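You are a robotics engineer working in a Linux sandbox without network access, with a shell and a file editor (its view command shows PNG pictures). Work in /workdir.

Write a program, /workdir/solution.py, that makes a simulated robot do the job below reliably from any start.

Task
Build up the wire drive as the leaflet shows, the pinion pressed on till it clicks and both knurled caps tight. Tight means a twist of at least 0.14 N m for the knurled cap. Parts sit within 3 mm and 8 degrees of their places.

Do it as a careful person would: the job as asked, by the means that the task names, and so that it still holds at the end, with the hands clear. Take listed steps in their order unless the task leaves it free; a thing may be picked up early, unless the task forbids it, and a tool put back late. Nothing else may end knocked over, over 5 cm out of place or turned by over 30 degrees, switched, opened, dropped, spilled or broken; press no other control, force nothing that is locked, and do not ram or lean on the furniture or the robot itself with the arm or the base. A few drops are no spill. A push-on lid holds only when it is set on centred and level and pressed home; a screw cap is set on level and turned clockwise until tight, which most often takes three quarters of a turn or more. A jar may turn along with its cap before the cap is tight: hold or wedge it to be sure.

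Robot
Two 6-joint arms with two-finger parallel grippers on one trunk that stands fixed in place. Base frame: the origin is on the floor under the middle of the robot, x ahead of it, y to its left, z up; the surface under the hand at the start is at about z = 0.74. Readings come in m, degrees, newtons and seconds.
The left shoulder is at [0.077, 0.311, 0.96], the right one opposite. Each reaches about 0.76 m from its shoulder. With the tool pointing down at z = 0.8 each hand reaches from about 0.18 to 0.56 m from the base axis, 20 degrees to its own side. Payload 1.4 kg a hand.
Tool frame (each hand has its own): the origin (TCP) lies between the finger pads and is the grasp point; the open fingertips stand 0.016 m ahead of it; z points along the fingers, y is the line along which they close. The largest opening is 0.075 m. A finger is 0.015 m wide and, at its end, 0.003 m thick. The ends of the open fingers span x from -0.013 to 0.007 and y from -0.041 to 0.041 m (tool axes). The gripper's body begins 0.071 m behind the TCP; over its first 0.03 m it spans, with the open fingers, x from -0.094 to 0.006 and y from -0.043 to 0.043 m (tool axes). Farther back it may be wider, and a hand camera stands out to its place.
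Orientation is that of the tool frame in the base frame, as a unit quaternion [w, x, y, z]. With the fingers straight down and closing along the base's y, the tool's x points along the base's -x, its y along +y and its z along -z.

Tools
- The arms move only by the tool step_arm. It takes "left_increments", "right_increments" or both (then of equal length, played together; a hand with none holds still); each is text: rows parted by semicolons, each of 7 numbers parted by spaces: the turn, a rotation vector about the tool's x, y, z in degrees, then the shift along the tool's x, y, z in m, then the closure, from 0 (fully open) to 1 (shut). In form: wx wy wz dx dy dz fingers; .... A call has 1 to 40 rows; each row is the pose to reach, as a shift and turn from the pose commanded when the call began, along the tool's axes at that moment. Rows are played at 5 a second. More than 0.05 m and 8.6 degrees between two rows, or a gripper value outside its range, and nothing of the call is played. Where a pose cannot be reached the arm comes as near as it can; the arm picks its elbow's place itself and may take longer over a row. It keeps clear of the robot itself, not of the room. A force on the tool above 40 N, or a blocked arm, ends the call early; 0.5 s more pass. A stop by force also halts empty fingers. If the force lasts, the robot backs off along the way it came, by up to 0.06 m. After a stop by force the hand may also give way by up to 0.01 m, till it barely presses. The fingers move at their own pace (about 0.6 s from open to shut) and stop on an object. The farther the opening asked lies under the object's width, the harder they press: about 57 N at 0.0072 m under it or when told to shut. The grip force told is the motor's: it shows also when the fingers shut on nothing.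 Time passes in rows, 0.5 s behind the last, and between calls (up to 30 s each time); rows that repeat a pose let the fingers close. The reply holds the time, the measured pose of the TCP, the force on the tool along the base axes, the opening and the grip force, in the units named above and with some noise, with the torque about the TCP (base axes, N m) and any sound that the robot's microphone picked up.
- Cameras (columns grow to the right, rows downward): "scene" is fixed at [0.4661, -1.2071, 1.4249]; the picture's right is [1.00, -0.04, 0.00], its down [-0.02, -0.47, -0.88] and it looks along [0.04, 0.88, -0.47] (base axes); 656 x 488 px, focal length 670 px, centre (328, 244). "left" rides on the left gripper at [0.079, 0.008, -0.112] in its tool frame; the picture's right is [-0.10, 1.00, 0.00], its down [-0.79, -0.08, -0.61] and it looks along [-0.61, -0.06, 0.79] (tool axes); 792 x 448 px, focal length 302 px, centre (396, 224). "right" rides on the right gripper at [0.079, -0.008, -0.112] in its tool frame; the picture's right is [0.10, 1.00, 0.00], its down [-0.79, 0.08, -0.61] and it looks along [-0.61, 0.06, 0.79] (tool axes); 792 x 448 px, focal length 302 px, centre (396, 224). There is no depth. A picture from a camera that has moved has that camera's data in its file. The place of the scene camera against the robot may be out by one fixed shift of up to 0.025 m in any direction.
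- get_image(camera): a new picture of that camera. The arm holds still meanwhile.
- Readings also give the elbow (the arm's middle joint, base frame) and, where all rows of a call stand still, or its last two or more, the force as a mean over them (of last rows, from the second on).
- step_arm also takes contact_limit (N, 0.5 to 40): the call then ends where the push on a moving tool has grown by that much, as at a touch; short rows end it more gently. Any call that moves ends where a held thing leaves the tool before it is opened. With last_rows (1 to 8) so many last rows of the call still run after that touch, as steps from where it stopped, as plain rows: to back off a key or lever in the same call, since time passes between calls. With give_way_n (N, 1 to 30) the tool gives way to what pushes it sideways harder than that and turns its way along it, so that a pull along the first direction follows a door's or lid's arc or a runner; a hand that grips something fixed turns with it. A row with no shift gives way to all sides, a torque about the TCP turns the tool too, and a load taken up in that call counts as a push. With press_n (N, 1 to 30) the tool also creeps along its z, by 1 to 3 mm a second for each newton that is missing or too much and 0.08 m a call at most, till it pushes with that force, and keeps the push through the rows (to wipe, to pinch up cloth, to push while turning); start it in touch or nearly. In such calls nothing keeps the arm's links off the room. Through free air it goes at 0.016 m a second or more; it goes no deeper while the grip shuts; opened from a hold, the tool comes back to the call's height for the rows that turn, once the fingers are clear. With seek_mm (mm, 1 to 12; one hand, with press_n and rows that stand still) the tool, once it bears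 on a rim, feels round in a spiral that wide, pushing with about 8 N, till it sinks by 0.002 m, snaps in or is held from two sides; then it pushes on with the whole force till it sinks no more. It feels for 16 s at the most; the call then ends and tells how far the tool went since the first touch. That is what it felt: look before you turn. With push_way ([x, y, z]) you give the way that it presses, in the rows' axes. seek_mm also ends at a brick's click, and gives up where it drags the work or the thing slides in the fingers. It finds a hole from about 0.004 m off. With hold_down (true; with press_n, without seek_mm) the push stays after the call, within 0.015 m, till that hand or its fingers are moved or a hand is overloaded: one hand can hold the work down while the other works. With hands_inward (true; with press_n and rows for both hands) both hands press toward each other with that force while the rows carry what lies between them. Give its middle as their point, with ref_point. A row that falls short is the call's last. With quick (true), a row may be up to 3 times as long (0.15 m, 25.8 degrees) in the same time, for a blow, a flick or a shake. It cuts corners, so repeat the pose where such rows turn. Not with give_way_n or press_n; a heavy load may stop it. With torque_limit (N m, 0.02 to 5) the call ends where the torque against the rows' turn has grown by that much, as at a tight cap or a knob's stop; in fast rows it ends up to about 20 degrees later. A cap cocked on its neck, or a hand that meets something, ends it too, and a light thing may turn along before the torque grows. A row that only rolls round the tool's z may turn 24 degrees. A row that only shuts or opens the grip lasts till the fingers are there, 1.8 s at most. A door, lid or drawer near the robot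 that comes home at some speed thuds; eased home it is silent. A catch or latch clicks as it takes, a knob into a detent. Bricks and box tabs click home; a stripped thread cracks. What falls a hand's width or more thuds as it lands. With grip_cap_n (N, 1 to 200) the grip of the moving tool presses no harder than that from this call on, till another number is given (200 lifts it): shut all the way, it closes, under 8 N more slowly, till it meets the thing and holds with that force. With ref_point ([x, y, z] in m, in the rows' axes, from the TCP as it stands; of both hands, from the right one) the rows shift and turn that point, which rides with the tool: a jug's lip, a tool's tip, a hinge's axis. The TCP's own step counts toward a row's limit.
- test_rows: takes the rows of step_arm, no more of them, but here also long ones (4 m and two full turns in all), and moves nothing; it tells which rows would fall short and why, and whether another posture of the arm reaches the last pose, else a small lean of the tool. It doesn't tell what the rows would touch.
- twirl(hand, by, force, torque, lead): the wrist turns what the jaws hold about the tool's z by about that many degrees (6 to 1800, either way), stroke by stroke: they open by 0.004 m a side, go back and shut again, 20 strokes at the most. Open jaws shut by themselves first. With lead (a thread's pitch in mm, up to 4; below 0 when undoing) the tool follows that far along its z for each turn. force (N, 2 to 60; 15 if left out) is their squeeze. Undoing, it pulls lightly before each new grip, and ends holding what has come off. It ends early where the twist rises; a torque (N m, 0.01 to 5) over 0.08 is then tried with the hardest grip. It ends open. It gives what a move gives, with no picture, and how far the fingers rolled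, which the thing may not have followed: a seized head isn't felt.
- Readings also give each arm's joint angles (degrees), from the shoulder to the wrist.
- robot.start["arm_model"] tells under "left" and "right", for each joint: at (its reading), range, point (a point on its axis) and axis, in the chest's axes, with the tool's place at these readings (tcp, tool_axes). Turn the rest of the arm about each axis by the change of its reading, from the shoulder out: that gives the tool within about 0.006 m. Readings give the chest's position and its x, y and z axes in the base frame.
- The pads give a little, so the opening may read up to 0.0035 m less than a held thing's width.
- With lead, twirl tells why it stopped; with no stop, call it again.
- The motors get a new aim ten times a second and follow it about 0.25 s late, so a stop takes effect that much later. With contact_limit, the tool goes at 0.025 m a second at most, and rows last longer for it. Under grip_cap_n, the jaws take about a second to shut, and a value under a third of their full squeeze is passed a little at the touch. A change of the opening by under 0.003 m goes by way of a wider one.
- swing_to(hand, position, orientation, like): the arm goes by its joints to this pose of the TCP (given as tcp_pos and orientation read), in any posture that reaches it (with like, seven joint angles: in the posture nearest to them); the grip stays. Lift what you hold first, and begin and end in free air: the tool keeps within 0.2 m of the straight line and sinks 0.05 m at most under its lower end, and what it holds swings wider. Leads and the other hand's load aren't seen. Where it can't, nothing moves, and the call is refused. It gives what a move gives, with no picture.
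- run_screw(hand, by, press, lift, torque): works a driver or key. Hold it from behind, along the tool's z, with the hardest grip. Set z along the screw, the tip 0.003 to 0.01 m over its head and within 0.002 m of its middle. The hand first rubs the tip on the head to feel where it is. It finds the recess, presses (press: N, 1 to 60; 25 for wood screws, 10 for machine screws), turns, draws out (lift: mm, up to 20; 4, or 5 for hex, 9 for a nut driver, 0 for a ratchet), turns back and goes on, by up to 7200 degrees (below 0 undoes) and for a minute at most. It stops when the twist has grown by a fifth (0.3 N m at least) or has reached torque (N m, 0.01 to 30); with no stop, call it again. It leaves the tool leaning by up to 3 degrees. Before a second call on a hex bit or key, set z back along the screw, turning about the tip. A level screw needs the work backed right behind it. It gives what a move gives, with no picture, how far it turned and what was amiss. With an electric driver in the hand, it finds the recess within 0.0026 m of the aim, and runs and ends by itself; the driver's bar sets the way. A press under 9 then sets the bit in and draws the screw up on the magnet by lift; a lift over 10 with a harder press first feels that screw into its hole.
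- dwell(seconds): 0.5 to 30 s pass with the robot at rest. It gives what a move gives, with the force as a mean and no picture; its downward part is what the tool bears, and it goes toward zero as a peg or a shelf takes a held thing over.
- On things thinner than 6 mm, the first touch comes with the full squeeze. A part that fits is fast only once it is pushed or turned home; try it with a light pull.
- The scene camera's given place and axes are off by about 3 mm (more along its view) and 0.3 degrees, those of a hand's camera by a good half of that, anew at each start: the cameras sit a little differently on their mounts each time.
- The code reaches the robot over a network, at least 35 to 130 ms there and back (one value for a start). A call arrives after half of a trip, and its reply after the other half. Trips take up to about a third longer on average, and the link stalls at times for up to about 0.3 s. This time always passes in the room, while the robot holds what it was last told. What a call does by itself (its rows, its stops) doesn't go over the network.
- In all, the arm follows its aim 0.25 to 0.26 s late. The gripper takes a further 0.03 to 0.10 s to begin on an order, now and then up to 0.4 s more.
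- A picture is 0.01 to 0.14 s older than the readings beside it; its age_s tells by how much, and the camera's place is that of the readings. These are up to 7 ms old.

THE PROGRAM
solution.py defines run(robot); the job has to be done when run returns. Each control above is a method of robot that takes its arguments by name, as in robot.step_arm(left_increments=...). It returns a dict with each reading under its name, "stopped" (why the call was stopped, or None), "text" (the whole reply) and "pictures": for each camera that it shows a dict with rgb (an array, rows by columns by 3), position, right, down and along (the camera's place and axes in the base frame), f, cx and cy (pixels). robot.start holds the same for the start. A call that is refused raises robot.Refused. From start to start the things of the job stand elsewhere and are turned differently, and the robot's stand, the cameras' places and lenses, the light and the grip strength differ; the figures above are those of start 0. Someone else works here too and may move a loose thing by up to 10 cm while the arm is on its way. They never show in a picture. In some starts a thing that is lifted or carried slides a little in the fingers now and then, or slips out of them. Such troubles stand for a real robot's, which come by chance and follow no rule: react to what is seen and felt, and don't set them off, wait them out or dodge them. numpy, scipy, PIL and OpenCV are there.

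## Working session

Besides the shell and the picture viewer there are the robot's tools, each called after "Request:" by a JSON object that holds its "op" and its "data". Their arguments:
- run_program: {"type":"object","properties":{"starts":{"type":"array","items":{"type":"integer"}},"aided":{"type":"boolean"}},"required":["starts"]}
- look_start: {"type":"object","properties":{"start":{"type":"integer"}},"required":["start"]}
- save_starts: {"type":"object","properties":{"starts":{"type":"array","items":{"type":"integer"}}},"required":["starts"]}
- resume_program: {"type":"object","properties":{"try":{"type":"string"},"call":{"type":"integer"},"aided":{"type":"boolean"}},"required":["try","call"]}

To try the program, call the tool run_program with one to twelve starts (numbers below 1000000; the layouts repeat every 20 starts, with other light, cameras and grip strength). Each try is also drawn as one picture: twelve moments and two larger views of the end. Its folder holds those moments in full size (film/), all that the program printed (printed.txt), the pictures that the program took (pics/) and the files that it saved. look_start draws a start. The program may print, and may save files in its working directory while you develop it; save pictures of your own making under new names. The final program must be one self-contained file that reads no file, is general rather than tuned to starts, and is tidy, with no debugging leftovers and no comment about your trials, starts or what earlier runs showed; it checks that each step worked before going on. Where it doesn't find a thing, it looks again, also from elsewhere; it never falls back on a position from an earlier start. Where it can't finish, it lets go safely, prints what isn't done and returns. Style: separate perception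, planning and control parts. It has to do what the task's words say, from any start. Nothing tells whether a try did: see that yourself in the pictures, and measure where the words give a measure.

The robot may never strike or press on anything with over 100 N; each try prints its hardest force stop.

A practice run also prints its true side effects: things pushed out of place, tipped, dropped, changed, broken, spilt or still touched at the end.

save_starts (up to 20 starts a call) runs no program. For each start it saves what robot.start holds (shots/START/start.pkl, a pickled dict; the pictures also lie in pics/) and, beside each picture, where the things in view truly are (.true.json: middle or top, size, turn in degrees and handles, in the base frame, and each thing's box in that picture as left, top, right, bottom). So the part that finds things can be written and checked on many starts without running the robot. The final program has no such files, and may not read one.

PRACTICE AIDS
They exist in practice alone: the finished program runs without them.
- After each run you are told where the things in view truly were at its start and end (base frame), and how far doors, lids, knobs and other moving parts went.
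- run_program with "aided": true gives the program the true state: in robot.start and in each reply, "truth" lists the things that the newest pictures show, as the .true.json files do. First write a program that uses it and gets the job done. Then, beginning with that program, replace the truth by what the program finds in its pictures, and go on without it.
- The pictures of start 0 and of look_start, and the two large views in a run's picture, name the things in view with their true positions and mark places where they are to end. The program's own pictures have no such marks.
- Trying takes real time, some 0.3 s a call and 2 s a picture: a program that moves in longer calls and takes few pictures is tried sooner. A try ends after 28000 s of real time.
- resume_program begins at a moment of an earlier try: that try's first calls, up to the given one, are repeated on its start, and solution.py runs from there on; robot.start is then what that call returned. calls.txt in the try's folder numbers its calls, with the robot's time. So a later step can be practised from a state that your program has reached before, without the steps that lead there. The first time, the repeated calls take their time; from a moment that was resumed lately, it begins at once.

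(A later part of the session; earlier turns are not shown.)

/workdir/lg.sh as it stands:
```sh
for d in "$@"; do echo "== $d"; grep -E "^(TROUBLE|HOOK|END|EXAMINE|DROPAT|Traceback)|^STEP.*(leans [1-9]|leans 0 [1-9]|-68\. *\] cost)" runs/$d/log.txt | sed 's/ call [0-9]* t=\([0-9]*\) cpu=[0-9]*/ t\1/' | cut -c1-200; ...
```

Request:
{"op": "run_program", "data": {"starts": [125,119,124,106,107,108]}}

```text
start 125: the program ran to its end; ended at 826 s after 460 calls; force stops 0; side effects: none; picture: runs/041_start125/film.png
truly, at the start (base frame, m): brass wire guide middle [0.49, -0.235, 0.766], turned -90.0 degrees; blue wire guide middle [0.49, -0.295, 0.766], turned -90.0 degrees; drive gear middle [0.38, 0.168, 0.751], turned -104.0 degrees; feed roll middle [0.457, 0.003, 0.746], turned -59.0 degrees; inlet pressure arm middle [0.571, -0.249, 0.756], turned -83.0 degrees; tensioner middle [0.439, -0.38, 0.751], turned 175.0 degrees; drive gear middle [0.507, 0.289, 0.751], turned -106.0 degrees; feed roll middle [0.642, 0.228, 0.746], turned -54.0 degrees; outlet pressure arm middle [0.602, -0.399, 0.756], turned -86.0 degrees; tensioner middle [0.512, -0.408, 0.751], turned 161.0 degrees; motor pinion middle [0.611, 0.026, 0.75], turned -116.0 degrees; knurled cap middle [0.535, 0.201, 0.748], turned -65.0 degrees; knurled cap middle [0.707, 0.298, 0.748], turned -121.0 degrees
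truly, at the end (base frame, m): brass wire guide middle [0.539, -0.05, 0.817], turned -90.0 degrees; blue wire guide middle [0.539, 0.042, 0.817], turned -90.0 degrees; drive gear middle [0.52, -0.018, 0.819], turned -114.0 degrees; feed roll middle [0.52, -0.082, 0.823], turned -79.0 degrees; inlet pressure arm middle [0.56, -0.008, 0.824], turned -90.0 degrees; tensioner middle [0.555, 0.018, 0.834], turned -90.0 degrees; drive gear middle [0.52, -0.082, 0.819], turned -154.0 degrees; feed roll middle [0.52, -0.018, 0.823], turned -114.0 degrees; outlet pressure arm middle [0.56, -0.092, 0.824], turned -89.0 degrees; tensioner middle [0.555, -0.118, 0.834], turned -90.0 degrees; motor pinion middle [0.506, -0.05, 0.819], turned -111.0 degrees; knurled cap middle [0.52, -0.018, 0.839], turned -86.0 degrees; knurled cap middle [0.52, -0.082, 0.839], turned -161.0 degrees

start 119: the program ran to its end; ended at 879 s after 463 calls; force stops 0; side effects: none; picture: runs/041_start119/film.png
truly, at the start (base frame, m): brass wire guide middle [0.49, -0.235, 0.766], turned -90.0 degrees; blue wire guide middle [0.49, -0.295, 0.766], turned -90.0 degrees; drive gear middle [0.459, 0.13, 0.751], turned -69.0 degrees; feed roll middle [0.461, 0.02, 0.746], turned -119.0 degrees; inlet pressure arm middle [0.61, -0.256, 0.756], turned -77.0 degrees; tensioner middle [0.419, -0.341, 0.751], turned -179.0 degrees; drive gear middle [0.366, 0.184, 0.751], turned -121.0 degrees; feed roll middle [0.615, 0.192, 0.746], turned -88.0 degrees; outlet pressure arm middle [0.679, -0.388, 0.756], turned -82.0 degrees; tensioner middle [0.498, -0.385, 0.751], turned 179.0 degrees; motor pinion middle [0.615, 0.018, 0.75], turned -85.0 degrees; knurled cap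 middle [0.448, 0.198, 0.748], turned -80.0 degrees; knurled cap middle [0.547, 0.388, 0.748], turned -73.0 degrees
truly, at the end (base frame, m): brass wire guide middle [0.539, -0.05, 0.817], turned -90.0 degrees; blue wire guide middle [0.539, 0.042, 0.817], turned -91.0 degrees; drive gear middle [0.52, -0.018, 0.819], turned -85.0 degrees; feed roll middle [0.519, -0.083, 0.823], turned -169.0 degrees; inlet pressure arm middle [0.559, -0.008, 0.824], turned -89.0 degrees; tensioner middle [0.555, -0.118, 0.834], turned -90.0 degrees; drive gear middle [0.52, -0.082, 0.819], turned -170.0 degrees; feed roll middle [0.519, -0.018, 0.823], turned -130.0 degrees; outlet pressure arm middle [0.559, -0.092, 0.824], turned -91.0 degrees; tensioner middle [0.555, 0.018, 0.834], turned -90.0 degrees; motor pinion middle [0.506, -0.05, 0.819], turned -92.0 degrees; knurled cap middle [0.52, -0.082, 0.839], turned -100.0 degrees; knurled cap middle [0.52, -0.018, 0.839], turned -138.0 degrees

start 124: the program ran to its end; ended at 928 s after 494 calls; force stops 0; side effects: none; picture: runs/041_start124/film.png
truly, at the start (base frame, m): brass wire guide middle [0.49, -0.235, 0.766], turned -90.0 degrees; blue wire guide middle [0.49, -0.295, 0.766], turned -90.0 degrees; drive gear middle [0.494, 0.217, 0.751], turned -115.0 degrees; feed roll middle [0.563, 0.148, 0.746], turned -97.0 degrees; inlet pressure arm middle [0.627, -0.138, 0.756], turned -92.0 degrees; tensioner middle [0.458, -0.414, 0.751], turned -177.0 degrees; drive gear middle [0.439, 0.284, 0.751], turned -82.0 degrees; feed roll middle [0.666, 0.159, 0.746], turned -78.0 degrees; outlet pressure arm middle [0.576, -0.292, 0.756], turned -74.0 degrees; tensioner middle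 [0.612, -0.421, 0.751], turned -179.0 degrees; motor pinion middle [0.417, 0.144, 0.75], turned -121.0 degrees; knurled cap middle [0.5, 0.28, 0.748], turned -105.0 degrees; knurled cap middle [0.572, 0.287, 0.748], turned -112.0 degrees
truly, at the end (base frame, m): brass wire guide middle [0.539, -0.05, 0.817], turned -90.0 degrees; blue wire guide middle [0.539, 0.042, 0.817], turned -89.0 degrees; drive gear middle [0.52, -0.018, 0.819], turned -145.0 degrees; feed roll middle [0.519, -0.018, 0.823], turned -137.0 degrees; inlet pressure arm middle [0.56, -0.008, 0.824], turned -90.0 degrees; tensioner middle [0.555, 0.018, 0.834], turned -90.0 degrees; drive gear middle [0.52, -0.082, 0.819], turned -122.0 degrees; feed roll middle [0.52, -0.082, 0.823], turned -98.0 degrees; outlet pressure arm middle [0.56, -0.092, 0.824], turned -90.0 degrees; tensioner middle [0.555, -0.118, 0.834], turned -90.0 degrees; motor pinion middle [0.506, -0.05, 0.819], turned -141.0 degrees; knurled cap middle [0.52, -0.082, 0.839], turned -145.0 degrees; knurled cap middle [0.52, -0.018, 0.839], turned -152.0 degrees

start 106: the program ran to its end; ended at 892 s after 468 calls; force stops 0; side effects: none; picture: runs/041_start106/film.png
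truly, at the start (base frame, m): brass wire guide middle [0.49, -0.235, 0.766], turned -90.0 degrees; blue wire guide middle [0.49, -0.295, 0.766], turned -90.0 degrees; drive gear middle [0.415, 0.218, 0.751], turned -70.0 degrees; feed roll middle [0.436, 0.075, 0.746], turned -88.0 degrees; inlet pressure arm middle [0.701, -0.213, 0.756], turned -90.0 degrees; tensioner middle [0.466, -0.391, 0.751], turned -171.0 degrees; drive gear middle [0.448, 0.291, 0.751], turned -74.0 degrees; feed roll middle [0.651, 0.186, 0.746], turned -76.0 degrees; outlet pressure arm middle [0.579, -0.265, 0.756], turned -65.0 degrees; tensioner middle [0.573, -0.41, 0.751], turned 165.0 degrees; motor pinion middle [0.468, 0.142, 0.75], turned -129.0 degrees; knurled cap middle [0.582, 0.213, 0.748], turned -128.0 degrees; knurled cap middle [0.568, 0.312, 0.748], turned -103.0 degrees
truly, at the end (base frame, m): brass wire guide middle [0.539, -0.05, 0.817], turned -90.0 degrees; blue wire guide middle [0.539, 0.042, 0.817], turned -90.0 degrees; drive gear middle [0.52, -0.082, 0.819], turned -100.0 degrees; feed roll middle [0.519, -0.018, 0.823], turned -98.0 degrees; inlet pressure arm middle [0.56, -0.008, 0.824], turned -90.0 degrees; tensioner middle [0.555, 0.018, 0.834], turned -90.0 degrees; drive gear middle [0.52, -0.018, 0.819], turned -105.0 degrees; feed roll middle [0.52, -0.083, 0.823], turned -106.0 degrees; outlet pressure arm middle [0.56, -0.092, 0.824], turned -90.0 degrees; tensioner middle [0.555, -0.118, 0.834], turned -90.0 degrees; motor pinion middle [0.506, -0.05, 0.819], turned -149.0 degrees; knurled cap middle [0.52, -0.018, 0.839], turned -148.0 degrees; knurled cap middle [0.52, -0.082, 0.839], turned -143.0 degrees

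start 107: the program ran to its end; ended at 848 s after 459 calls; force stops 0; side effects: none; picture: runs/041_start107/film.png
truly, at the start (base frame, m): brass wire guide middle [0.49, -0.235, 0.766], turned -90.0 degrees; blue wire guide middle [0.49, -0.295, 0.766], turned -90.0 degrees; drive gear middle [0.361, 0.182, 0.751], turned -54.0 degrees; feed roll middle [0.555, 0.138, 0.746], turned -96.0 degrees; inlet pressure arm middle [0.599, -0.241, 0.756], turned -96.0 degrees; tensioner middle [0.377, -0.359, 0.751], turned -161.0 degrees; drive gear middle [0.444, 0.253, 0.751], turned -64.0 degrees; feed roll middle [0.582, 0.217, 0.746], turned -78.0 degrees; outlet pressure arm middle [0.711, -0.331, 0.756], turned -88.0 degrees; tensioner middle [0.507, -0.406, 0.751], turned 149.0 degrees; motor pinion middle [0.405, 0.116, 0.75], turned -98.0 degrees; knurled cap middle [0.685, 0.265, 0.748], turned -92.0 degrees; knurled cap middle [0.659, 0.337, 0.748], turned -121.0 degrees
truly, at the end (base frame, m): brass wire guide middle [0.539, -0.05, 0.817], turned -89.0 degrees; blue wire guide middle [0.539, 0.042, 0.817], turned -89.0 degrees; drive gear middle [0.52, -0.082, 0.819], turned -84.0 degrees; feed roll middle [0.52, -0.082, 0.823], turned -80.0 degrees; inlet pressure arm middle [0.559, -0.008, 0.824], turned -89.0 degrees; tensioner middle [0.555, 0.018, 0.834], turned -90.0 degrees; drive gear middle [0.52, -0.018, 0.819], turned -94.0 degrees; feed roll middle [0.52, -0.018, 0.823], turned -127.0 degrees; outlet pressure arm middle [0.561, -0.092, 0.824], turned -89.0 degrees; tensioner middle [0.555, -0.118, 0.834], turned -90.0 degrees; motor pinion middle [0.506, -0.05, 0.819], turned -128.0 degrees; knurled cap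 middle [0.52, -0.082, 0.839], turned -132.0 degrees; knurled cap middle [0.52, -0.018, 0.839], turned -161.0 degrees

start 108: the program ran to its end; ended at 842 s after 462 calls; force stops 0; side effects: none; picture: runs/041_start108/film.png
truly, at the start (base frame, m): brass wire guide middle [0.49, -0.235, 0.766], turned -90.0 degrees; blue wire guide middle [0.49, -0.295, 0.766], turned -90.0 degrees; drive gear middle [0.564, 0.17, 0.751], turned -108.0 degrees; feed roll middle [0.433, 0.012, 0.746], turned -84.0 degrees; inlet pressure arm middle [0.702, -0.264, 0.756], turned -117.0 degrees; tensioner middle [0.353, -0.272, 0.751], turned -146.0 degrees; drive gear middle [0.45, 0.286, 0.751], turned -68.0 degrees; feed roll middle [0.631, 0.254, 0.746], turned -80.0 degrees; outlet pressure arm middle [0.603, -0.289, 0.756], turned -128.0 degrees; tensioner middle [0.463, -0.397, 0.751], turned 176.0 degrees; motor pinion middle [0.438, 0.107, 0.75], turned -126.0 degrees; knurled cap middle [0.576, 0.274, 0.748], turned -79.0 degrees; knurled cap middle [0.461, 0.356, 0.748], turned -98.0 degrees
truly, at the end (base frame, m): brass wire guide middle [0.539, -0.05, 0.817], turned -90.0 degrees; blue wire guide middle [0.539, 0.042, 0.817], turned -91.0 degrees; drive gear middle [0.52, -0.082, 0.819], turned -140.0 degrees; feed roll middle [0.52, -0.083, 0.823], turned 64.0 degrees; inlet pressure arm middle [0.559, -0.009, 0.824], turned -89.0 degrees; tensioner middle [0.555, 0.018, 0.834], turned -90.0 degrees; drive gear middle [0.52, -0.018, 0.819], turned -98.0 degrees; feed roll middle [0.519, -0.018, 0.823], turned -139.0 degrees; outlet pressure arm middle [0.56, -0.092, 0.824], turned -89.0 degrees; tensioner middle [0.555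, -0.118, 0.834], turned -90.0 degrees; motor pinion middle [0.506, -0.05, 0.819], turned -151.0 degrees; knurled cap middle [0.52, -0.082, 0.839], turned -119.0 degrees; knurled cap middle [0.52, -0.018, 0.839], turned -153.0 degrees
```

```bash
cd /workdir && cp -r src src_v7 && ./lg.sh 041_start125 041_start119 041_start124 041_start106 041_start107 041_start108; for d in runs/041*; do echo $d; grep -o "heard[^#]*" $d/log.txt | sort | uniq -c; done; sed -n '/^STROKE/,/^STEP/p' runs/041_start106/log.txt | grep -v -E "housing|  pic|at grip" | cut -c1-170 | sed -n '1,200p' | awk '/^STEP/{exit}1' | tail -22
```

```text
== 041_start125
HOOK pinion left [ 90.3  75.9 -68. ] [ 3.  84.9  0. ] t61
TROUBLE the part is no longer where it was t99
TROUBLE the part is no longer where it was t163
END t826
== 041_start119
HOOK pinion left [ 94.6  66.6 -68. ] [-3.  84.9  0. ] t66
TROUBLE the part is no longer where it was t181
END t879
== 041_start124
HOOK inlet pressure arm right [ 117.2 -115.9  -68. ] [-14.5 -58.2   0. ] t746
STEP inlet pressure arm right hold 2 45 30 leans 0 0 yaws -1 20 from [ 106.1 -162.6  -68. ] to [ -80. -100.  -68.] cost 36 t769
END t928
== 041_start106
TROUBLE the part slipped out of the fingers t690
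EXAMINE inlet pressure arm [ 186.6 -160.1  -51.9] 2 [181, -34, 181, -9] [ 190.3 -159.4  -57.2] lean 0.7  t707
STEP inlet pressure arm right hold 2 45 55 leans 0 0 yaws 6 -20 from [ 205.2 -187.3  -73.7] to [ -80. -100.  -68.] cost 55 t707
EXAMINE inlet pressure arm [-78.1 -67.6 -51.4] 3 [307, 308, 307] [-78.  -67.5 -51.6] lean 0.3  t763
END t892
== 041_start107
TROUBLE the part slipped out of the fingers t198
EXAMINE feed roll [ 32.  146.1 -55.7] 3 [149, 66, 148, 35, 150, -5] [ 36.  146.2 -61.6] lean 0.2  t217
END t848
== 041_start108
TROUBLE the fingers missed the part t176
EXAMINE feed roll [-87.4  61.6 -61.3] 3 [198, 51, 198, -4, 197] [-87.   62.  -62.2] lean 1.8  t191
END t842
runs/041_start106
      1 heard: snap
runs/041_start107
      1 heard: snap
runs/041_start108
      1 heard: snap
runs/041_start119
      1 heard: snap
runs/041_start124
      1 heard: snap
runs/041_start125
      1 heard: snap
    r rows 1 {'grip_cap_n': 18} miss [ 0.6 -0.8  0.1] F [-3.9 -1.  -0.1] T [  6. -17.   0.] gap 25.2 
    r rows 21 {'torque_limit': 0.22} miss [-0.2  1.3  0.5] F [-1.1 -1.8 -3.3] T [-15.  20.   7.] gap 25.2 
    r rows 1  miss [0.1 0.9 1.2] F [-2.3 -2.9 -0.3] T [5. 4. 5.] gap 40.1 
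    r rows 23  miss [0.1 0.1 1.2] F [-3.4 -1.5  0.3] T [ 0. -5.  2.] gap 40.1 
    r rows 1 {'grip_cap_n': 18} miss [0.2 0.6 0.5] F [1.1 0.7 0.8] T [-1. 11.  0.] gap 25.3 
    r rows 21 {'torque_limit': 0.22} miss [0.4 1.1 0.3] F [-2.3 -2.6 -2.1] T [-16.   2.   0.] gap 25.3 
    r rows 1  miss [0.7 1.2 1.7] F [-2.  -2.2 -0.5] T [1. 2. 3.] gap 40.2 
    r rows 23  miss [ 0.9 -0.4  1.2] F [-3.7 -1.5 -0.4] T [-2. -6. -1.] gap 40.2 
    r rows 1 {'grip_cap_n': 18} miss [ 0.5 -0.8 -1. ] F [4.2 2.4 1.4] T [-11.  16.   2.] gap 25.2 
    r rows 21 {'torque_limit': 0.22} miss [-0.4  1.5 -1.1] F [-2.7 -3.7 -4.2] T [ 0. -1.  6.] gap 25.2 
    r rows 1  miss [-0.9  0.8 -2.1] F [ 2.   1.8 -0.2] T [3. 0. 0.] gap 40.2 
    r rows 23  miss [-0.2 -0.5  1.7] F [-3.9 -0.7 -0.7] T [ 0. -5.  0.] gap 40.2 
    r rows 1 {'grip_cap_n': 18} miss [ 0.5 -0.5  2. ] F [-2.8 -0.3  0.4] T [-1. -1.  0.] gap 25.6 
    r rows 21 {'torque_limit': 0.22} miss [-0.8 -5.2  2. ] F [-1.6 -0.6 -0.5] T [  4.  -2. -20.] gap 25.6 stopped in row 11 (right hand): the torque grew by the amount as
    r rows 1  miss [-0.5 -0.3 -0.5] F [1.2 0.5 0.5] T [-2.  0. -3.] gap 40.4 
    r swing 1  miss [-0.4 -0.4 -0.6] F [0.  0.7 0.2] T [1. 2. 1.] gap 40.4 
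    r rows 12  miss [0.7 0.5 1.9] F [-3.4 -1.  -0.6] T [1. 0. 1.] gap 40.4 
    r rows 1 {'grip_cap_n': 40} miss [0.4 1.  2.1] F [1.8 0.6 2.2] T [-4. -6. -1.] gap 24.6 
    r rows 9  miss [0.4 2.9 1.8] F [ 3.3 -0.4  4.6] T [-8. 13. 51.] gap 25.0 
    r rows 1  miss [-0.5  0.9  0.5] F [ 1.5 -0.2  0.1] T [ 1. -2.  2.] gap 39.7 
    r rows 6  miss [-0.4 -0.2 -3.2] F [ 0.2  0.  -0.9] T [ 1. -1. -2.] gap 39.7 
  inspect 0.78 0.80 87 [0.1 0.1 -0.0|-0.2 0.3 0.0] [0.0 0.3 -0.1|-0.1 1.4 0.0] 
```

View /workdir/runs/041_start125/film.png

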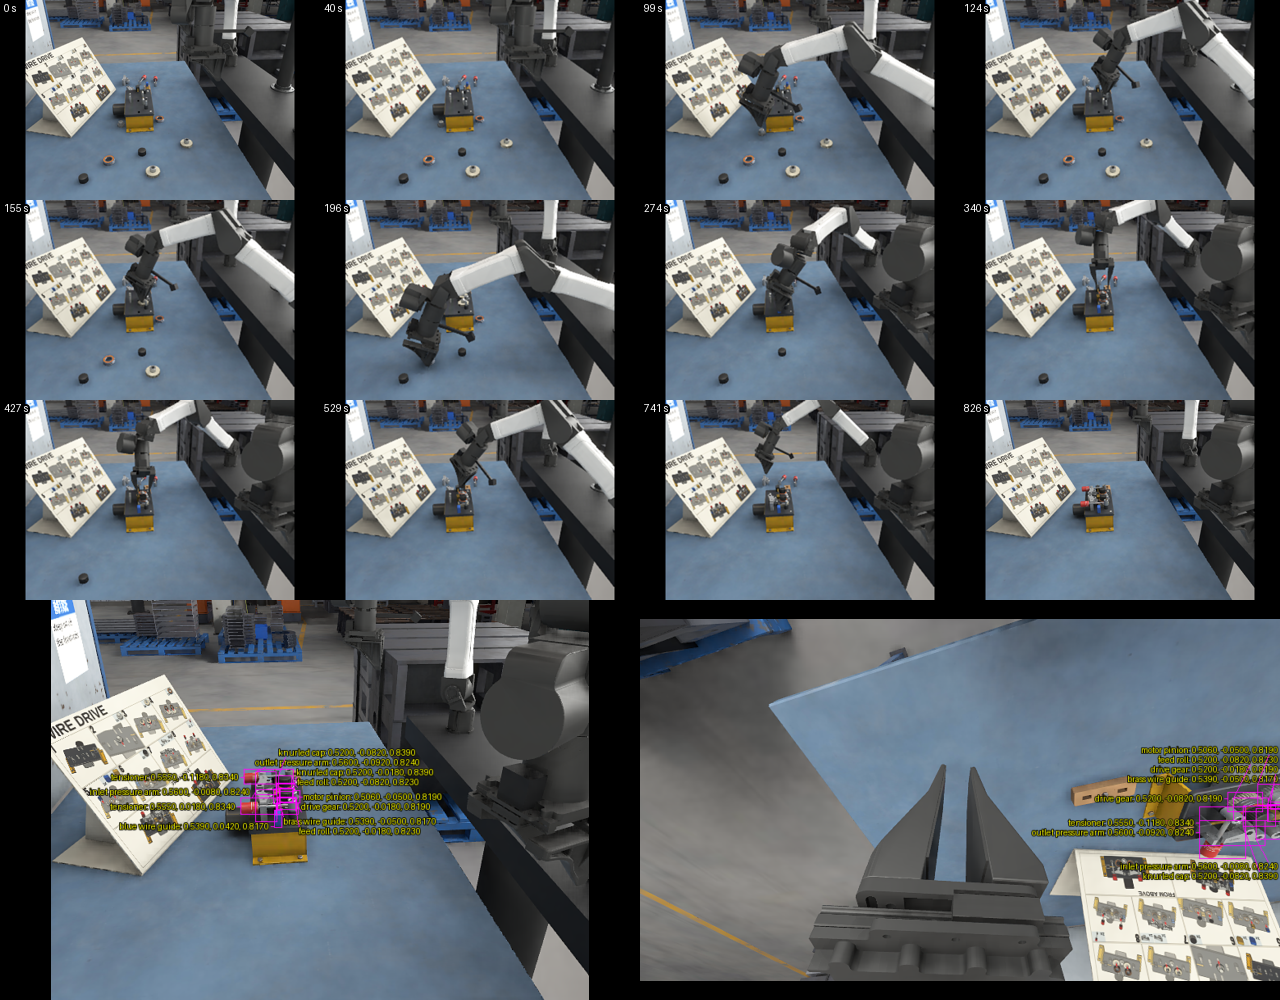

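```bash
cd /workdir && sed -n '/^HOOK/,+22p' runs/041_start125/log.txt | grep -v -E "housing|  pic" | cut -c1-170; echo; grep -B16 "fingers missed" runs/041_start108/log.txt | grep -v -E "housing|  pic" | cut -c1-190
```

```text
HOOK pinion left [ 90.3  75.9 -68. ] [ 3.  84.9  0. ] call 31 t=61 cpu=32
    l rows 18  miss [-0.8 -0.1  0.5] F [ 0.3 -0.3  0.6] T [1. 1. 1.] gap 0.1 
    l rows 11  miss [-1.8  1.   1.2] F [-2.3  1.1 -0.2] T [-2.  3. -3.] gap 0.1 
    l rows 40 {'contact_limit': 20} miss [ 0.6 -1.4  2.5] F [ 0.3 -0.9 -0.2] T [-3. -2. -3.] gap 0.1 
    l rows 4 {'contact_limit': 20} miss [ 0.1 -0.6  0.9] F [-1.   0.1  0.4] T [ 0.  1. -1.] gap 0.1 
    l rows 7  miss [-1.3 -0.7 -2.2] F [ 2.8 -0.4 -0.9] T [-1. -6. -1.] gap 0.1 
STEP pinion left hold 0 0 25 leans 0 0 yaws -20 -40 from [ 92.9 147.5 -68. ] to [-14.   0.   0.] cost 5 call 38 t=96 cpu=33
    l rows 13  miss [-2.  -0.2 -2. ] F [ 1.7 -0.2 -0.1] T [-2.  1. -1.] gap 34.1 
  gone pinion [ 92.9 147.5 -68. ] 0.05
  new pinion 0.37 [ 83.8 132.8 -68. ] 0 []
TROUBLE the part is no longer where it was call 40 t=99 cpu=34
STEP pinion left hold 0 0 30 leans 0 0 yaws -40 -40 from [ 83.8 132.8 -68. ] to [-14.   0.   0.] cost 7 call 40 t=99 cpu=34
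    l rows 7  miss [-2.3 -0.5 -1.8] F [-1.7  0.9  0.5] T [-1.  1.  3.] gap 30.0 
  locate 0.65 79 [0.5 -0.4 -0.2|-0.0 0.0 -0.0] 
    l rows 3  miss [-1.4 -0.   1.5] F [-3.6  0.3  0.6] T [2. 1. 3.] gap 31.8 

    l rows 24  miss [0.2 0.1 0.5] F [1.7 1.2 1.2] T [-2.  2. -1.] gap 34.1 
    r rows 23  miss [-1.   0.3  1.4] F [-0.4  0.4  1.3] T [0. 2. 1.] gap 51.0 
  locate 0.69 217 [-0.0 -0.0 1.3|0.2 0.0 -0.5] 
    r rows 3  miss [-0.4 -0.2  0.8] F [-1.9 -1.   1.3] T [ 0. -1. -2.] gap 51.0 
  locate 0.73 219 [0.2 -0.7 1.1|0.2 0.1 -0.0] 
    r rows 7 {'contact_limit': 15} miss [-1.9 -1.5  4.1] F [-5.5 -2.9  6.4] T [ 14. -51.  -3.] gap 50.6 
  at grip [-1.6 -0.9 3.8|-0.3 -0.0 -0.1]
    r rows 1 {'contact_limit': 10} miss [-4.8 -2.8  5.8] F [-0.9  0.9  1.3] T [  0. -17.   3.] gap 50.7 stopped in row 1 (right hand): LIMIT
  at grip [-3.3 -1.6 2.5|-0.7 0.6 -0.1]
    r rows 1 {'contact_limit': 10} miss [-3.  -1.2  2.2] F [ 0.9  1.4 -0.9] T [  0. -13.   3.] gap 50.9 
  at grip [-3.0 -1.2 2.2|-0.3 0.1 -0.1]
    r rows 7  miss [-1.   0.1  1.3] F [ 2.4  1.9 -1.1] T [ 2. -3.  2.] gap 51.1 
TROUBLE the fingers missed the part call 107 t=176 cpu=32
```

Request:
{"op": "run_program", "data": {"starts": [109,110,111,112,113,114,115,116,117,118,122,123]}}

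```text
start 109: the program ran to its end; ended at 886 s after 496 calls; force stops 0; side effects: none; picture: runs/042_start109/film.png
truly, at the start (base frame, m): brass wire guide middle [0.49, -0.235, 0.766], turned -90.0 degrees; blue wire guide middle [0.49, -0.295, 0.766], turned -90.0 degrees; drive gear middle [0.412, 0.132, 0.751], turned -96.0 degrees; feed roll middle [0.554, 0.117, 0.746], turned -80.0 degrees; inlet pressure arm middle [0.62, -0.23, 0.756], turned -78.0 degrees; tensioner middle [0.399, -0.31, 0.751], turned 155.0 degrees; drive gear middle [0.395, 0.239, 0.751], turned -124.0 degrees; feed roll middle [0.585, 0.185, 0.746], turned -93.0 degrees; outlet pressure arm middle [0.621, -0.387, 0.756], turned -81.0 degrees; tensioner middle [0.496, -0.404, 0.751], turned -163.0 degrees; motor pinion middle [0.491, 0.146, 0.75], turned -52.0 degrees; knurled cap middle [0.643, 0.314, 0.748], turned -56.0 degrees; knurled cap middle [0.537, 0.355, 0.748], turned -75.0 degrees
truly, at the end (base frame, m): brass wire guide middle [0.539, -0.05, 0.817], turned -90.0 degrees; blue wire guide middle [0.539, 0.042, 0.817], turned -91.0 degrees; drive gear middle [0.52, -0.082, 0.819], turned -121.0 degrees; feed roll middle [0.519, -0.082, 0.823], turned -100.0 degrees; inlet pressure arm middle [0.559, -0.009, 0.824], turned -88.0 degrees; tensioner middle [0.555, -0.118, 0.834], turned -89.0 degrees; drive gear middle [0.52, -0.018, 0.819], turned -144.0 degrees; feed roll middle [0.52, -0.018, 0.823], turned -142.0 degrees; outlet pressure arm middle [0.56, -0.092, 0.824], turned -90.0 degrees; tensioner middle [0.555, 0.018, 0.834], turned -90.0 degrees; motor pinion middle [0.506, -0.05, 0.819], turned -73.0 degrees; knurled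 cap middle [0.52, -0.082, 0.839], turned -96.0 degrees; knurled cap middle [0.52, -0.018, 0.839], turned -115.0 degrees

start 110: the program ran to its end; ended at 974 s after 502 calls; force stops 0; side effects: none; picture: runs/042_start110/film.png
truly, at the start (base frame, m): brass wire guide middle [0.49, -0.235, 0.766], turned -90.0 degrees; blue wire guide middle [0.49, -0.295, 0.766], turned -90.0 degrees; drive gear middle [0.434, 0.092, 0.751], turned -93.0 degrees; feed roll middle [0.618, 0.082, 0.746], turned -66.0 degrees; inlet pressure arm middle [0.695, -0.234, 0.756], turned -116.0 degrees; tensioner middle [0.412, -0.398, 0.751], turned 151.0 degrees; drive gear middle [0.434, 0.323, 0.751], turned -76.0 degrees; feed roll middle [0.64, 0.202, 0.746], turned -93.0 degrees; outlet pressure arm middle [0.669, -0.4, 0.756], turned -76.0 degrees; tensioner middle [0.503, -0.388, 0.751], turned -171.0 degrees; motor pinion middle [0.574, 0.18, 0.75], turned -102.0 degrees; knurled cap middle [0.507, 0.278, 0.748], turned -117.0 degrees; knurled cap middle [0.495, 0.374, 0.748], turned -73.0 degrees
truly, at the end (base frame, m): brass wire guide middle [0.539, -0.05, 0.817], turned -90.0 degrees; blue wire guide middle [0.539, 0.042, 0.817], turned -90.0 degrees; drive gear middle [0.52, -0.018, 0.819], turned -112.0 degrees; feed roll middle [0.52, -0.083, 0.823], turned -88.0 degrees; inlet pressure arm middle [0.56, -0.008, 0.824], turned -91.0 degrees; tensioner middle [0.555, -0.119, 0.834], turned -91.0 degrees; drive gear middle [0.52, -0.082, 0.819], turned -118.0 degrees; feed roll middle [0.52, -0.017, 0.823], turned -142.0 degrees; outlet pressure arm middle [0.559, -0.092, 0.824], turned -91.0 degrees; tensioner middle [0.555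, 0.017, 0.834], turned -91.0 degrees; motor pinion middle [0.506, -0.05, 0.819], turned -133.0 degrees; knurled cap middle [0.52, -0.082, 0.839], turned -177.0 degrees; knurled cap middle [0.52, -0.018, 0.839], turned -123.0 degrees

start 111: the program ran to its end; ended at 787 s after 415 calls; force stops 0; side effects: none; picture: runs/042_start111/film.png
truly, at the start (base frame, m): brass wire guide middle [0.49, -0.235, 0.766], turned -90.0 degrees; blue wire guide middle [0.49, -0.295, 0.766], turned -90.0 degrees; drive gear middle [0.372, 0.14, 0.751], turned -100.0 degrees; inlet pressure arm middle [0.592, -0.271, 0.756], turned -102.0 degrees; tensioner middle [0.416, -0.373, 0.751], turned 172.0 degrees; drive gear middle [0.555, 0.218, 0.751], turned -88.0 degrees; feed roll middle [0.657, 0.233, 0.746], turned -62.0 degrees; outlet pressure arm middle [0.637, -0.399, 0.756], turned -116.0 degrees; tensioner middle [0.566, -0.453, 0.751], turned -176.0 degrees; motor pinion middle [0.477, 0.116, 0.75], turned -107.0 degrees; knurled cap middle [0.512, 0.283, 0.748], turned -61.0 degrees; knurled cap middle [0.511, 0.387, 0.748], turned -119.0 degrees
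truly, at the end (base frame, m): brass wire guide middle [0.539, -0.05, 0.817], turned -90.0 degrees; blue wire guide middle [0.539, 0.042, 0.817], turned -90.0 degrees; drive gear middle [0.52, -0.018, 0.819], turned -130.0 degrees; feed roll middle [0.52, -0.018, 0.823], turned -133.0 degrees; inlet pressure arm middle [0.559, -0.009, 0.824], turned -89.0 degrees; tensioner middle [0.555, -0.118, 0.834], turned -90.0 degrees; drive gear middle [0.52, -0.082, 0.819], turned -119.0 degrees; feed roll middle [0.52, -0.082, 0.823], turned -92.0 degrees; outlet pressure arm middle [0.56, -0.092, 0.824], turned -90.0 degrees; tensioner middle [0.555, 0.017, 0.834], turned -91.0 degrees; motor pinion middle [0.506, -0.05, 0.819], turned -127.0 degrees; knurled cap middle [0.52, -0.082, 0.839], turned -100.0 degrees; knurled cap middle [0.52, -0.018, 0.839], turned -169.0 degrees

start 112: the program ran to its end; ended at 815 s after 443 calls; force stops 0; side effects: none; picture: runs/042_start112/film.png
truly, at the start (base frame, m): brass wire guide middle [0.49, -0.235, 0.766], turned -90.0 degrees; blue wire guide middle [0.49, -0.295, 0.766], turned -90.0 degrees; drive gear middle [0.406, 0.09, 0.751], turned -117.0 degrees; feed roll middle [0.566, 0.129, 0.746], turned -75.0 degrees; inlet pressure arm middle [0.636, -0.182, 0.756], turned -81.0 degrees; tensioner middle [0.359, -0.388, 0.751], turned -155.0 degrees; drive gear middle [0.472, 0.245, 0.751], turned -110.0 degrees; feed roll middle [0.653, 0.221, 0.746], turned -110.0 degrees; outlet pressure arm middle [0.632, -0.38, 0.756], turned -55.0 degrees; tensioner middle [0.437, -0.322, 0.751], turned 175.0 degrees; motor pinion middle [0.476, 0.138, 0.75], turned -63.0 degrees; knurled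 cap middle [0.572, 0.231, 0.748], turned -87.0 degrees; knurled cap middle [0.698, 0.313, 0.748], turned -127.0 degrees
truly, at the end (base frame, m): brass wire guide middle [0.539, -0.05, 0.817], turned -90.0 degrees; blue wire guide middle [0.539, 0.042, 0.817], turned -90.0 degrees; drive gear middle [0.52, -0.018, 0.819], turned -139.0 degrees; feed roll middle [0.52, -0.018, 0.823], turned -118.0 degrees; inlet pressure arm middle [0.559, -0.008, 0.824], turned -89.0 degrees; tensioner middle [0.555, 0.018, 0.834], turned -90.0 degrees; drive gear middle [0.52, -0.082, 0.819], turned -140.0 degrees; feed roll middle [0.52, -0.082, 0.823], turned -140.0 degrees; outlet pressure arm middle [0.56, -0.092, 0.824], turned -90.0 degrees; tensioner middle [0.555, -0.118, 0.834], turned -90.0 degrees; motor pinion middle [0.506, -0.05, 0.819], turned -83.0 degrees; knurled cap middle [0.52, -0.018, 0.839], turned -108.0 degrees; knurled cap middle [0.52, -0.082, 0.839], turned -180.0 degrees

start 113: the program ran to its end; ended at 772 s after 424 calls; force stops 0; side effects: none; picture: runs/042_start113/film.png
truly, at the start (base frame, m): brass wire guide middle [0.49, -0.235, 0.766], turned -90.0 degrees; blue wire guide middle [0.49, -0.295, 0.766], turned -90.0 degrees; drive gear middle [0.415, 0.197, 0.751], turned -76.0 degrees; feed roll middle [0.624, 0.129, 0.746], turned -97.0 degrees; inlet pressure arm middle [0.595, -0.269, 0.756], turned -72.0 degrees; tensioner middle [0.364, -0.292, 0.751], turned 168.0 degrees; drive gear middle [0.391, 0.265, 0.751], turned -102.0 degrees; feed roll middle [0.625, 0.191, 0.746], turned -85.0 degrees; outlet pressure arm middle [0.736, -0.371, 0.756], turned -120.0 degrees; tensioner middle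 [0.513, -0.445, 0.751], turned -147.0 degrees; motor pinion middle [0.442, 0.081, 0.75], turned -114.0 degrees; knurled cap middle [0.495, 0.206, 0.748], turned -55.0 degrees; knurled cap middle [0.577, 0.31, 0.748], turned -87.0 degrees
truly, at the end (base frame, m): brass wire guide middle [0.539, -0.05, 0.817], turned -90.0 degrees; blue wire guide middle [0.539, 0.042, 0.817], turned -90.0 degrees; drive gear middle [0.52, -0.018, 0.819], turned -97.0 degrees; feed roll middle [0.519, -0.018, 0.823], turned -138.0 degrees; inlet pressure arm middle [0.56, -0.008, 0.824], turned -90.0 degrees; tensioner middle [0.555, -0.118, 0.834], turned -89.0 degrees; drive gear middle [0.52, -0.082, 0.819], turned -133.0 degrees; feed roll middle [0.52, -0.082, 0.823], turned -107.0 degrees; outlet pressure arm middle [0.56, -0.092, 0.824], turned -89.0 degrees; tensioner middle [0.555, 0.018, 0.834], turned -90.0 degrees; motor pinion middle [0.506, -0.05, 0.819], turned -134.0 degrees; knurled cap middle [0.52, -0.082, 0.839], turned -108.0 degrees; knurled cap middle [0.52, -0.018, 0.839], turned -127.0 degrees

start 114: the program ran to its end; ended at 874 s after 467 calls; force stops 0; side effects: none; picture: runs/042_start114/film.png
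truly, at the start (base frame, m): brass wire guide middle [0.49, -0.235, 0.766], turned -90.0 degrees; blue wire guide middle [0.49, -0.295, 0.766], turned -90.0 degrees; drive gear middle [0.401, 0.165, 0.751], turned -63.0 degrees; feed roll middle [0.44, 0.071, 0.746], turned -111.0 degrees; inlet pressure arm middle [0.568, -0.249, 0.756], turned -82.0 degrees; tensioner middle [0.397, -0.306, 0.751], turned 168.0 degrees; drive gear middle [0.509, 0.267, 0.751], turned -71.0 degrees; feed roll middle [0.557, 0.166, 0.746], turned -123.0 degrees; outlet pressure arm middle [0.603, -0.381, 0.756], turned -83.0 degrees; tensioner middle [0.515, -0.437, 0.751], turned 165.0 degrees; motor pinion middle [0.497, 0.147, 0.75], turned -77.0 degrees; knurled cap middle [0.69, 0.261, 0.748], turned -89.0 degrees; knurled cap middle [0.47, 0.366, 0.748], turned -71.0 degrees
truly, at the end (base frame, m): brass wire guide middle [0.539, -0.05, 0.817], turned -90.0 degrees; blue wire guide middle [0.539, 0.042, 0.817], turned -90.0 degrees; drive gear middle [0.52, -0.082, 0.819], turned -93.0 degrees; feed roll middle [0.519, -0.018, 0.823], turned -120.0 degrees; inlet pressure arm middle [0.559, -0.008, 0.824], turned -89.0 degrees; tensioner middle [0.554, 0.018, 0.834], turned -90.0 degrees; drive gear middle [0.52, -0.018, 0.819], turned -100.0 degrees; feed roll middle [0.52, -0.083, 0.823], turned -145.0 degrees; outlet pressure arm middle [0.56, -0.092, 0.824], turned -90.0 degrees; tensioner middle [0.555, -0.118, 0.834], turned -90.0 degrees; motor pinion middle [0.506, -0.05, 0.819], turned -97.0 degrees; knurled cap middle [0.52, -0.082, 0.839], turned -119.0 degrees; knurled cap middle [0.52, -0.018, 0.839], turned -121.0 degrees

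start 115: the program ran to its end; ended at 858 s after 473 calls; force stops 0; side effects: none; picture: runs/042_start115/film.png
truly, at the start (base frame, m): brass wire guide middle [0.49, -0.235, 0.766], turned -90.0 degrees; blue wire guide middle [0.49, -0.295, 0.766], turned -90.0 degrees; drive gear middle [0.548, 0.178, 0.751], turned -80.0 degrees; feed roll middle [0.441, 0.089, 0.746], turned -109.0 degrees; inlet pressure arm middle [0.645, -0.157, 0.756], turned -95.0 degrees; tensioner middle [0.413, -0.371, 0.751], turned 151.0 degrees; drive gear middle [0.41, 0.238, 0.751], turned -64.0 degrees; feed roll middle [0.646, 0.226, 0.746], turned -122.0 degrees; outlet pressure arm middle [0.612, -0.273, 0.756], turned -104.0 degrees; tensioner middle [0.527, -0.417, 0.751], turned 175.0 degrees; motor pinion middle [0.455, 0.144, 0.75], turned -100.0 degrees; knurled cap middle [0.554, 0.246, 0.748], turned -82.0 degrees; knurled cap middle [0.501, 0.282, 0.748], turned -125.0 degrees
truly, at the end (base frame, m): brass wire guide middle [0.539, -0.05, 0.817], turned -89.0 degrees; blue wire guide middle [0.539, 0.042, 0.817], turned -90.0 degrees; drive gear middle [0.52, -0.082, 0.819], turned -110.0 degrees; feed roll middle [0.52, -0.018, 0.823], turned -118.0 degrees; inlet pressure arm middle [0.56, -0.008, 0.824], turned -91.0 degrees; tensioner middle [0.555, -0.119, 0.834], turned -91.0 degrees; drive gear middle [0.52, -0.018, 0.819], turned -84.0 degrees; feed roll middle [0.52, -0.082, 0.823], turned -151.0 degrees; outlet pressure arm middle [0.56, -0.092, 0.824], turned -89.0 degrees; tensioner middle [0.555, 0.018, 0.834], turned -90.0 degrees; motor pinion middle [0.506, -0.05, 0.819], turned -114.0 degrees; knurled cap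 middle [0.52, -0.018, 0.839], turned -102.0 degrees; knurled cap middle [0.52, -0.082, 0.839], turned -164.0 degrees

start 116: the program ran to its end; ended at 810 s after 444 calls; force stops 0; side effects: none; picture: runs/042_start116/film.png
truly, at the start (base frame, m): brass wire guide middle [0.49, -0.235, 0.766], turned -90.0 degrees; blue wire guide middle [0.49, -0.295, 0.766], turned -90.0 degrees; drive gear middle [0.379, 0.207, 0.751], turned -109.0 degrees; feed roll middle [0.578, 0.142, 0.746], turned -76.0 degrees; inlet pressure arm middle [0.646, -0.258, 0.756], turned -95.0 degrees; tensioner middle [0.413, -0.408, 0.751], turned -154.0 degrees; drive gear middle [0.482, 0.285, 0.751], turned -90.0 degrees; feed roll middle [0.571, 0.225, 0.746], turned -90.0 degrees; outlet pressure arm middle [0.68, -0.376, 0.756], turned -66.0 degrees; tensioner middle [0.515, -0.393, 0.751], turned 166.0 degrees; motor pinion middle [0.457, 0.127, 0.75], turned -77.0 degrees; knurled cap middle [0.467, 0.216, 0.748], turned -130.0 degrees; knurled cap middle [0.584, 0.378, 0.748], turned -119.0 degrees
truly, at the end (base frame, m): brass wire guide middle [0.539, -0.05, 0.817], turned -90.0 degrees; blue wire guide middle [0.539, 0.042, 0.817], turned -90.0 degrees; drive gear middle [0.52, -0.082, 0.819], turned -140.0 degrees; feed roll middle [0.52, -0.082, 0.823], turned -97.0 degrees; inlet pressure arm middle [0.56, -0.009, 0.824], turned -90.0 degrees; tensioner middle [0.554, 0.018, 0.834], turned -90.0 degrees; drive gear middle [0.52, -0.018, 0.819], turned -120.0 degrees; feed roll middle [0.519, -0.018, 0.823], turned -140.0 degrees; outlet pressure arm middle [0.56, -0.092, 0.824], turned -90.0 degrees; tensioner middle [0.554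, -0.118, 0.834], turned -90.0 degrees; motor pinion middle [0.506, -0.05, 0.819], turned -96.0 degrees; knurled cap middle [0.52, -0.018, 0.839], turned -150.0 degrees; knurled cap middle [0.52, -0.082, 0.839], turned -168.0 degrees

start 117: the program ran to its end; ended at 785 s after 426 calls; force stops 0; side effects: none; picture: runs/042_start117/film.png
truly, at the start (base frame, m): brass wire guide middle [0.49, -0.235, 0.766], turned -90.0 degrees; blue wire guide middle [0.49, -0.295, 0.766], turned -90.0 degrees; drive gear middle [0.448, 0.133, 0.751], turned -96.0 degrees; inlet pressure arm middle [0.569, -0.274, 0.756], turned -117.0 degrees; tensioner middle [0.393, -0.37, 0.751], turned 158.0 degrees; drive gear middle [0.543, 0.169, 0.751], turned -71.0 degrees; feed roll middle [0.67, 0.225, 0.746], turned -87.0 degrees; outlet pressure arm middle [0.604, -0.379, 0.756], turned -82.0 degrees; tensioner middle [0.537, -0.44, 0.751], turned 169.0 degrees; motor pinion middle [0.383, 0.037, 0.75], turned -94.0 degrees; knurled cap middle [0.483, 0.206, 0.748], turned -95.0 degrees; knurled cap middle [0.529, 0.378, 0.748], turned -72.0 degrees
truly, at the end (base frame, m): brass wire guide middle [0.539, -0.05, 0.817], turned -90.0 degrees; blue wire guide middle [0.539, 0.042, 0.817], turned -89.0 degrees; drive gear middle [0.52, -0.018, 0.819], turned -115.0 degrees; feed roll middle [0.519, -0.018, 0.823], turned -125.0 degrees; inlet pressure arm middle [0.56, -0.008, 0.824], turned -91.0 degrees; tensioner middle [0.555, -0.119, 0.834], turned -91.0 degrees; drive gear middle [0.52, -0.082, 0.819], turned -92.0 degrees; feed roll middle [0.52, -0.083, 0.823], turned -117.0 degrees; outlet pressure arm middle [0.56, -0.092,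 0.824], turned -90.0 degrees; tensioner middle [0.555, 0.018, 0.834], turned -90.0 degrees; motor pinion middle [0.506, -0.05, 0.819], turned 136.0 degrees; knurled cap middle [0.52, -0.082, 0.839], turned -124.0 degrees; knurled cap middle [0.52, -0.018, 0.839], turned -111.0 degrees

start 118: the program ran to its end; ended at 856 s after 466 calls; force stops 0; side effects: none; picture: runs/042_start118/film.png
truly, at the start (base frame, m): brass wire guide middle [0.49, -0.235, 0.766], turned -90.0 degrees; blue wire guide middle [0.49, -0.295, 0.766], turned -90.0 degrees; drive gear middle [0.42, 0.103, 0.751], turned -104.0 degrees; feed roll middle [0.596, 0.153, 0.746], turned -119.0 degrees; inlet pressure arm middle [0.597, -0.263, 0.756], turned -79.0 degrees; tensioner middle [0.427, -0.289, 0.751], turned -166.0 degrees; drive gear middle [0.516, 0.197, 0.751], turned -54.0 degrees; feed roll middle [0.663, 0.199, 0.746], turned -99.0 degrees; outlet pressure arm middle [0.724, -0.369, 0.756], turned -103.0 degrees; tensioner middle [0.535, -0.443, 0.751], turned -168.0 degrees; motor pinion middle [0.401, 0.016, 0.75], turned -88.0 degrees; knurled cap middle [0.598, 0.215, 0.748], turned -104.0 degrees; knurled cap middle [0.466, 0.284, 0.748], turned -116.0 degrees
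truly, at the end (base frame, m): brass wire guide middle [0.539, -0.05, 0.817], turned -90.0 degrees; blue wire guide middle [0.539, 0.042, 0.817], turned -90.0 degrees; drive gear middle [0.52, -0.018, 0.819], turned -124.0 degrees; feed roll middle [0.52, -0.018, 0.823], turned -160.0 degrees; inlet pressure arm middle [0.559, -0.008, 0.824], turned -89.0 degrees; tensioner middle [0.555, -0.118, 0.834], turned -89.0 degrees; drive gear middle [0.52, -0.082, 0.819], turned -78.0 degrees; feed roll middle [0.52, -0.083, 0.823], turned -128.0 degrees; outlet pressure arm middle [0.56, -0.092, 0.824], turned -90.0 degrees; tensioner middle [0.555, 0.018, 0.834], turned -90.0 degrees; motor pinion middle [0.506, -0.05, 0.819], turned 162.0 degrees; knurled cap middle [0.52, -0.018, 0.839], turned -148.0 degrees; knurled cap middle [0.52, -0.082, 0.839], turned -155.0 degrees

start 122: the program ran to its end; ended at 802 s after 437 calls; force stops 0; side effects: none; picture: runs/042_start122/film.png
truly, at the start (base frame, m): brass wire guide middle [0.49, -0.235, 0.766], turned -90.0 degrees; blue wire guide middle [0.49, -0.295, 0.766], turned -90.0 degrees; drive gear middle [0.466, 0.221, 0.751], turned -60.0 degrees; feed roll middle [0.55, 0.125, 0.746], turned -77.0 degrees; inlet pressure arm middle [0.559, -0.268, 0.756], turned -109.0 degrees; tensioner middle [0.495, -0.456, 0.751], turned 170.0 degrees; drive gear middle [0.475, 0.298, 0.751], turned -99.0 degrees; feed roll middle [0.61, 0.213, 0.746], turned -89.0 degrees; outlet pressure arm middle [0.705, -0.311, 0.756], turned -93.0 degrees; tensioner middle [0.602, -0.427, 0.751], turned 158.0 degrees; motor pinion middle [0.443, 0.12, 0.75], turned -124.0 degrees; knurled cap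 middle [0.536, 0.297, 0.748], turned -95.0 degrees; knurled cap middle [0.513, 0.357, 0.748], turned -72.0 degrees
truly, at the end (base frame, m): brass wire guide middle [0.539, -0.05, 0.817], turned -90.0 degrees; blue wire guide middle [0.539, 0.042, 0.817], turned -90.0 degrees; drive gear middle [0.52, -0.018, 0.819], turned -79.0 degrees; feed roll middle [0.519, -0.018, 0.823], turned -111.0 degrees; inlet pressure arm middle [0.559, -0.009, 0.824], turned -90.0 degrees; tensioner middle [0.555, 0.017, 0.834], turned -91.0 degrees; drive gear middle [0.52, -0.082, 0.819], turned -145.0 degrees; feed roll middle [0.52, -0.083, 0.823], turned -126.0 degrees; outlet pressure arm middle [0.56, -0.092, 0.824], turned -90.0 degrees; tensioner middle [0.555, -0.119, 0.834], turned -91.0 degrees; motor pinion middle [0.506, -0.05, 0.819], turned -144.0 degrees; knurled cap middle [0.52, -0.082, 0.839], turned -135.0 degrees; knurled cap middle [0.52, -0.018, 0.839], turned -110.0 degrees

start 123: the program ran to its end; ended at 908 s after 464 calls; force stops 0; side effects: none; picture: runs/042_start123/film.png
truly, at the start (base frame, m): brass wire guide middle [0.49, -0.235, 0.766], turned -90.0 degrees; blue wire guide middle [0.49, -0.295, 0.766], turned -90.0 degrees; drive gear middle [0.545, 0.119, 0.751], turned -81.0 degrees; feed roll middle [0.627, 0.133, 0.746], turned -82.0 degrees; inlet pressure arm middle [0.572, -0.27, 0.756], turned -77.0 degrees; tensioner middle [0.417, -0.287, 0.751], turned -152.0 degrees; drive gear middle [0.387, 0.185, 0.751], turned -107.0 degrees; feed roll middle [0.569, 0.217, 0.746], turned -107.0 degrees; outlet pressure arm middle [0.708, -0.339, 0.756], turned -70.0 degrees; tensioner middle [0.564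, -0.389, 0.751], turned 165.0 degrees; motor pinion middle [0.435, 0.119, 0.75], turned -95.0 degrees; knurled cap middle [0.474, 0.238, 0.748], turned -96.0 degrees; knurled cap middle [0.546, 0.303, 0.748], turned -94.0 degrees
truly, at the end (base frame, m): brass wire guide middle [0.539, -0.05, 0.817], turned -90.0 degrees; blue wire guide middle [0.539, 0.042, 0.817], turned -91.0 degrees; drive gear middle [0.52, -0.018, 0.819], turned -101.0 degrees; feed roll middle [0.52, -0.083, 0.823], turned -103.0 degrees; inlet pressure arm middle [0.56, -0.008, 0.824], turned -90.0 degrees; tensioner middle [0.555, 0.017, 0.834], turned -91.0 degrees; drive gear middle [0.52, -0.082, 0.819], turned -138.0 degrees; feed roll middle [0.52, -0.018, 0.823], turned -157.0 degrees; outlet pressure arm middle [0.56, -0.092, 0.824], turned -90.0 degrees; tensioner middle [0.555, -0.119, 0.834], turned -91.0 degrees; motor pinion middle [0.506, -0.05, 0.819], turned -115.0 degrees; knurled cap middle [0.52, -0.082, 0.839], turned -125.0 degrees; knurled cap middle [0.52, -0.018, 0.839], turned -124.0 degrees
```

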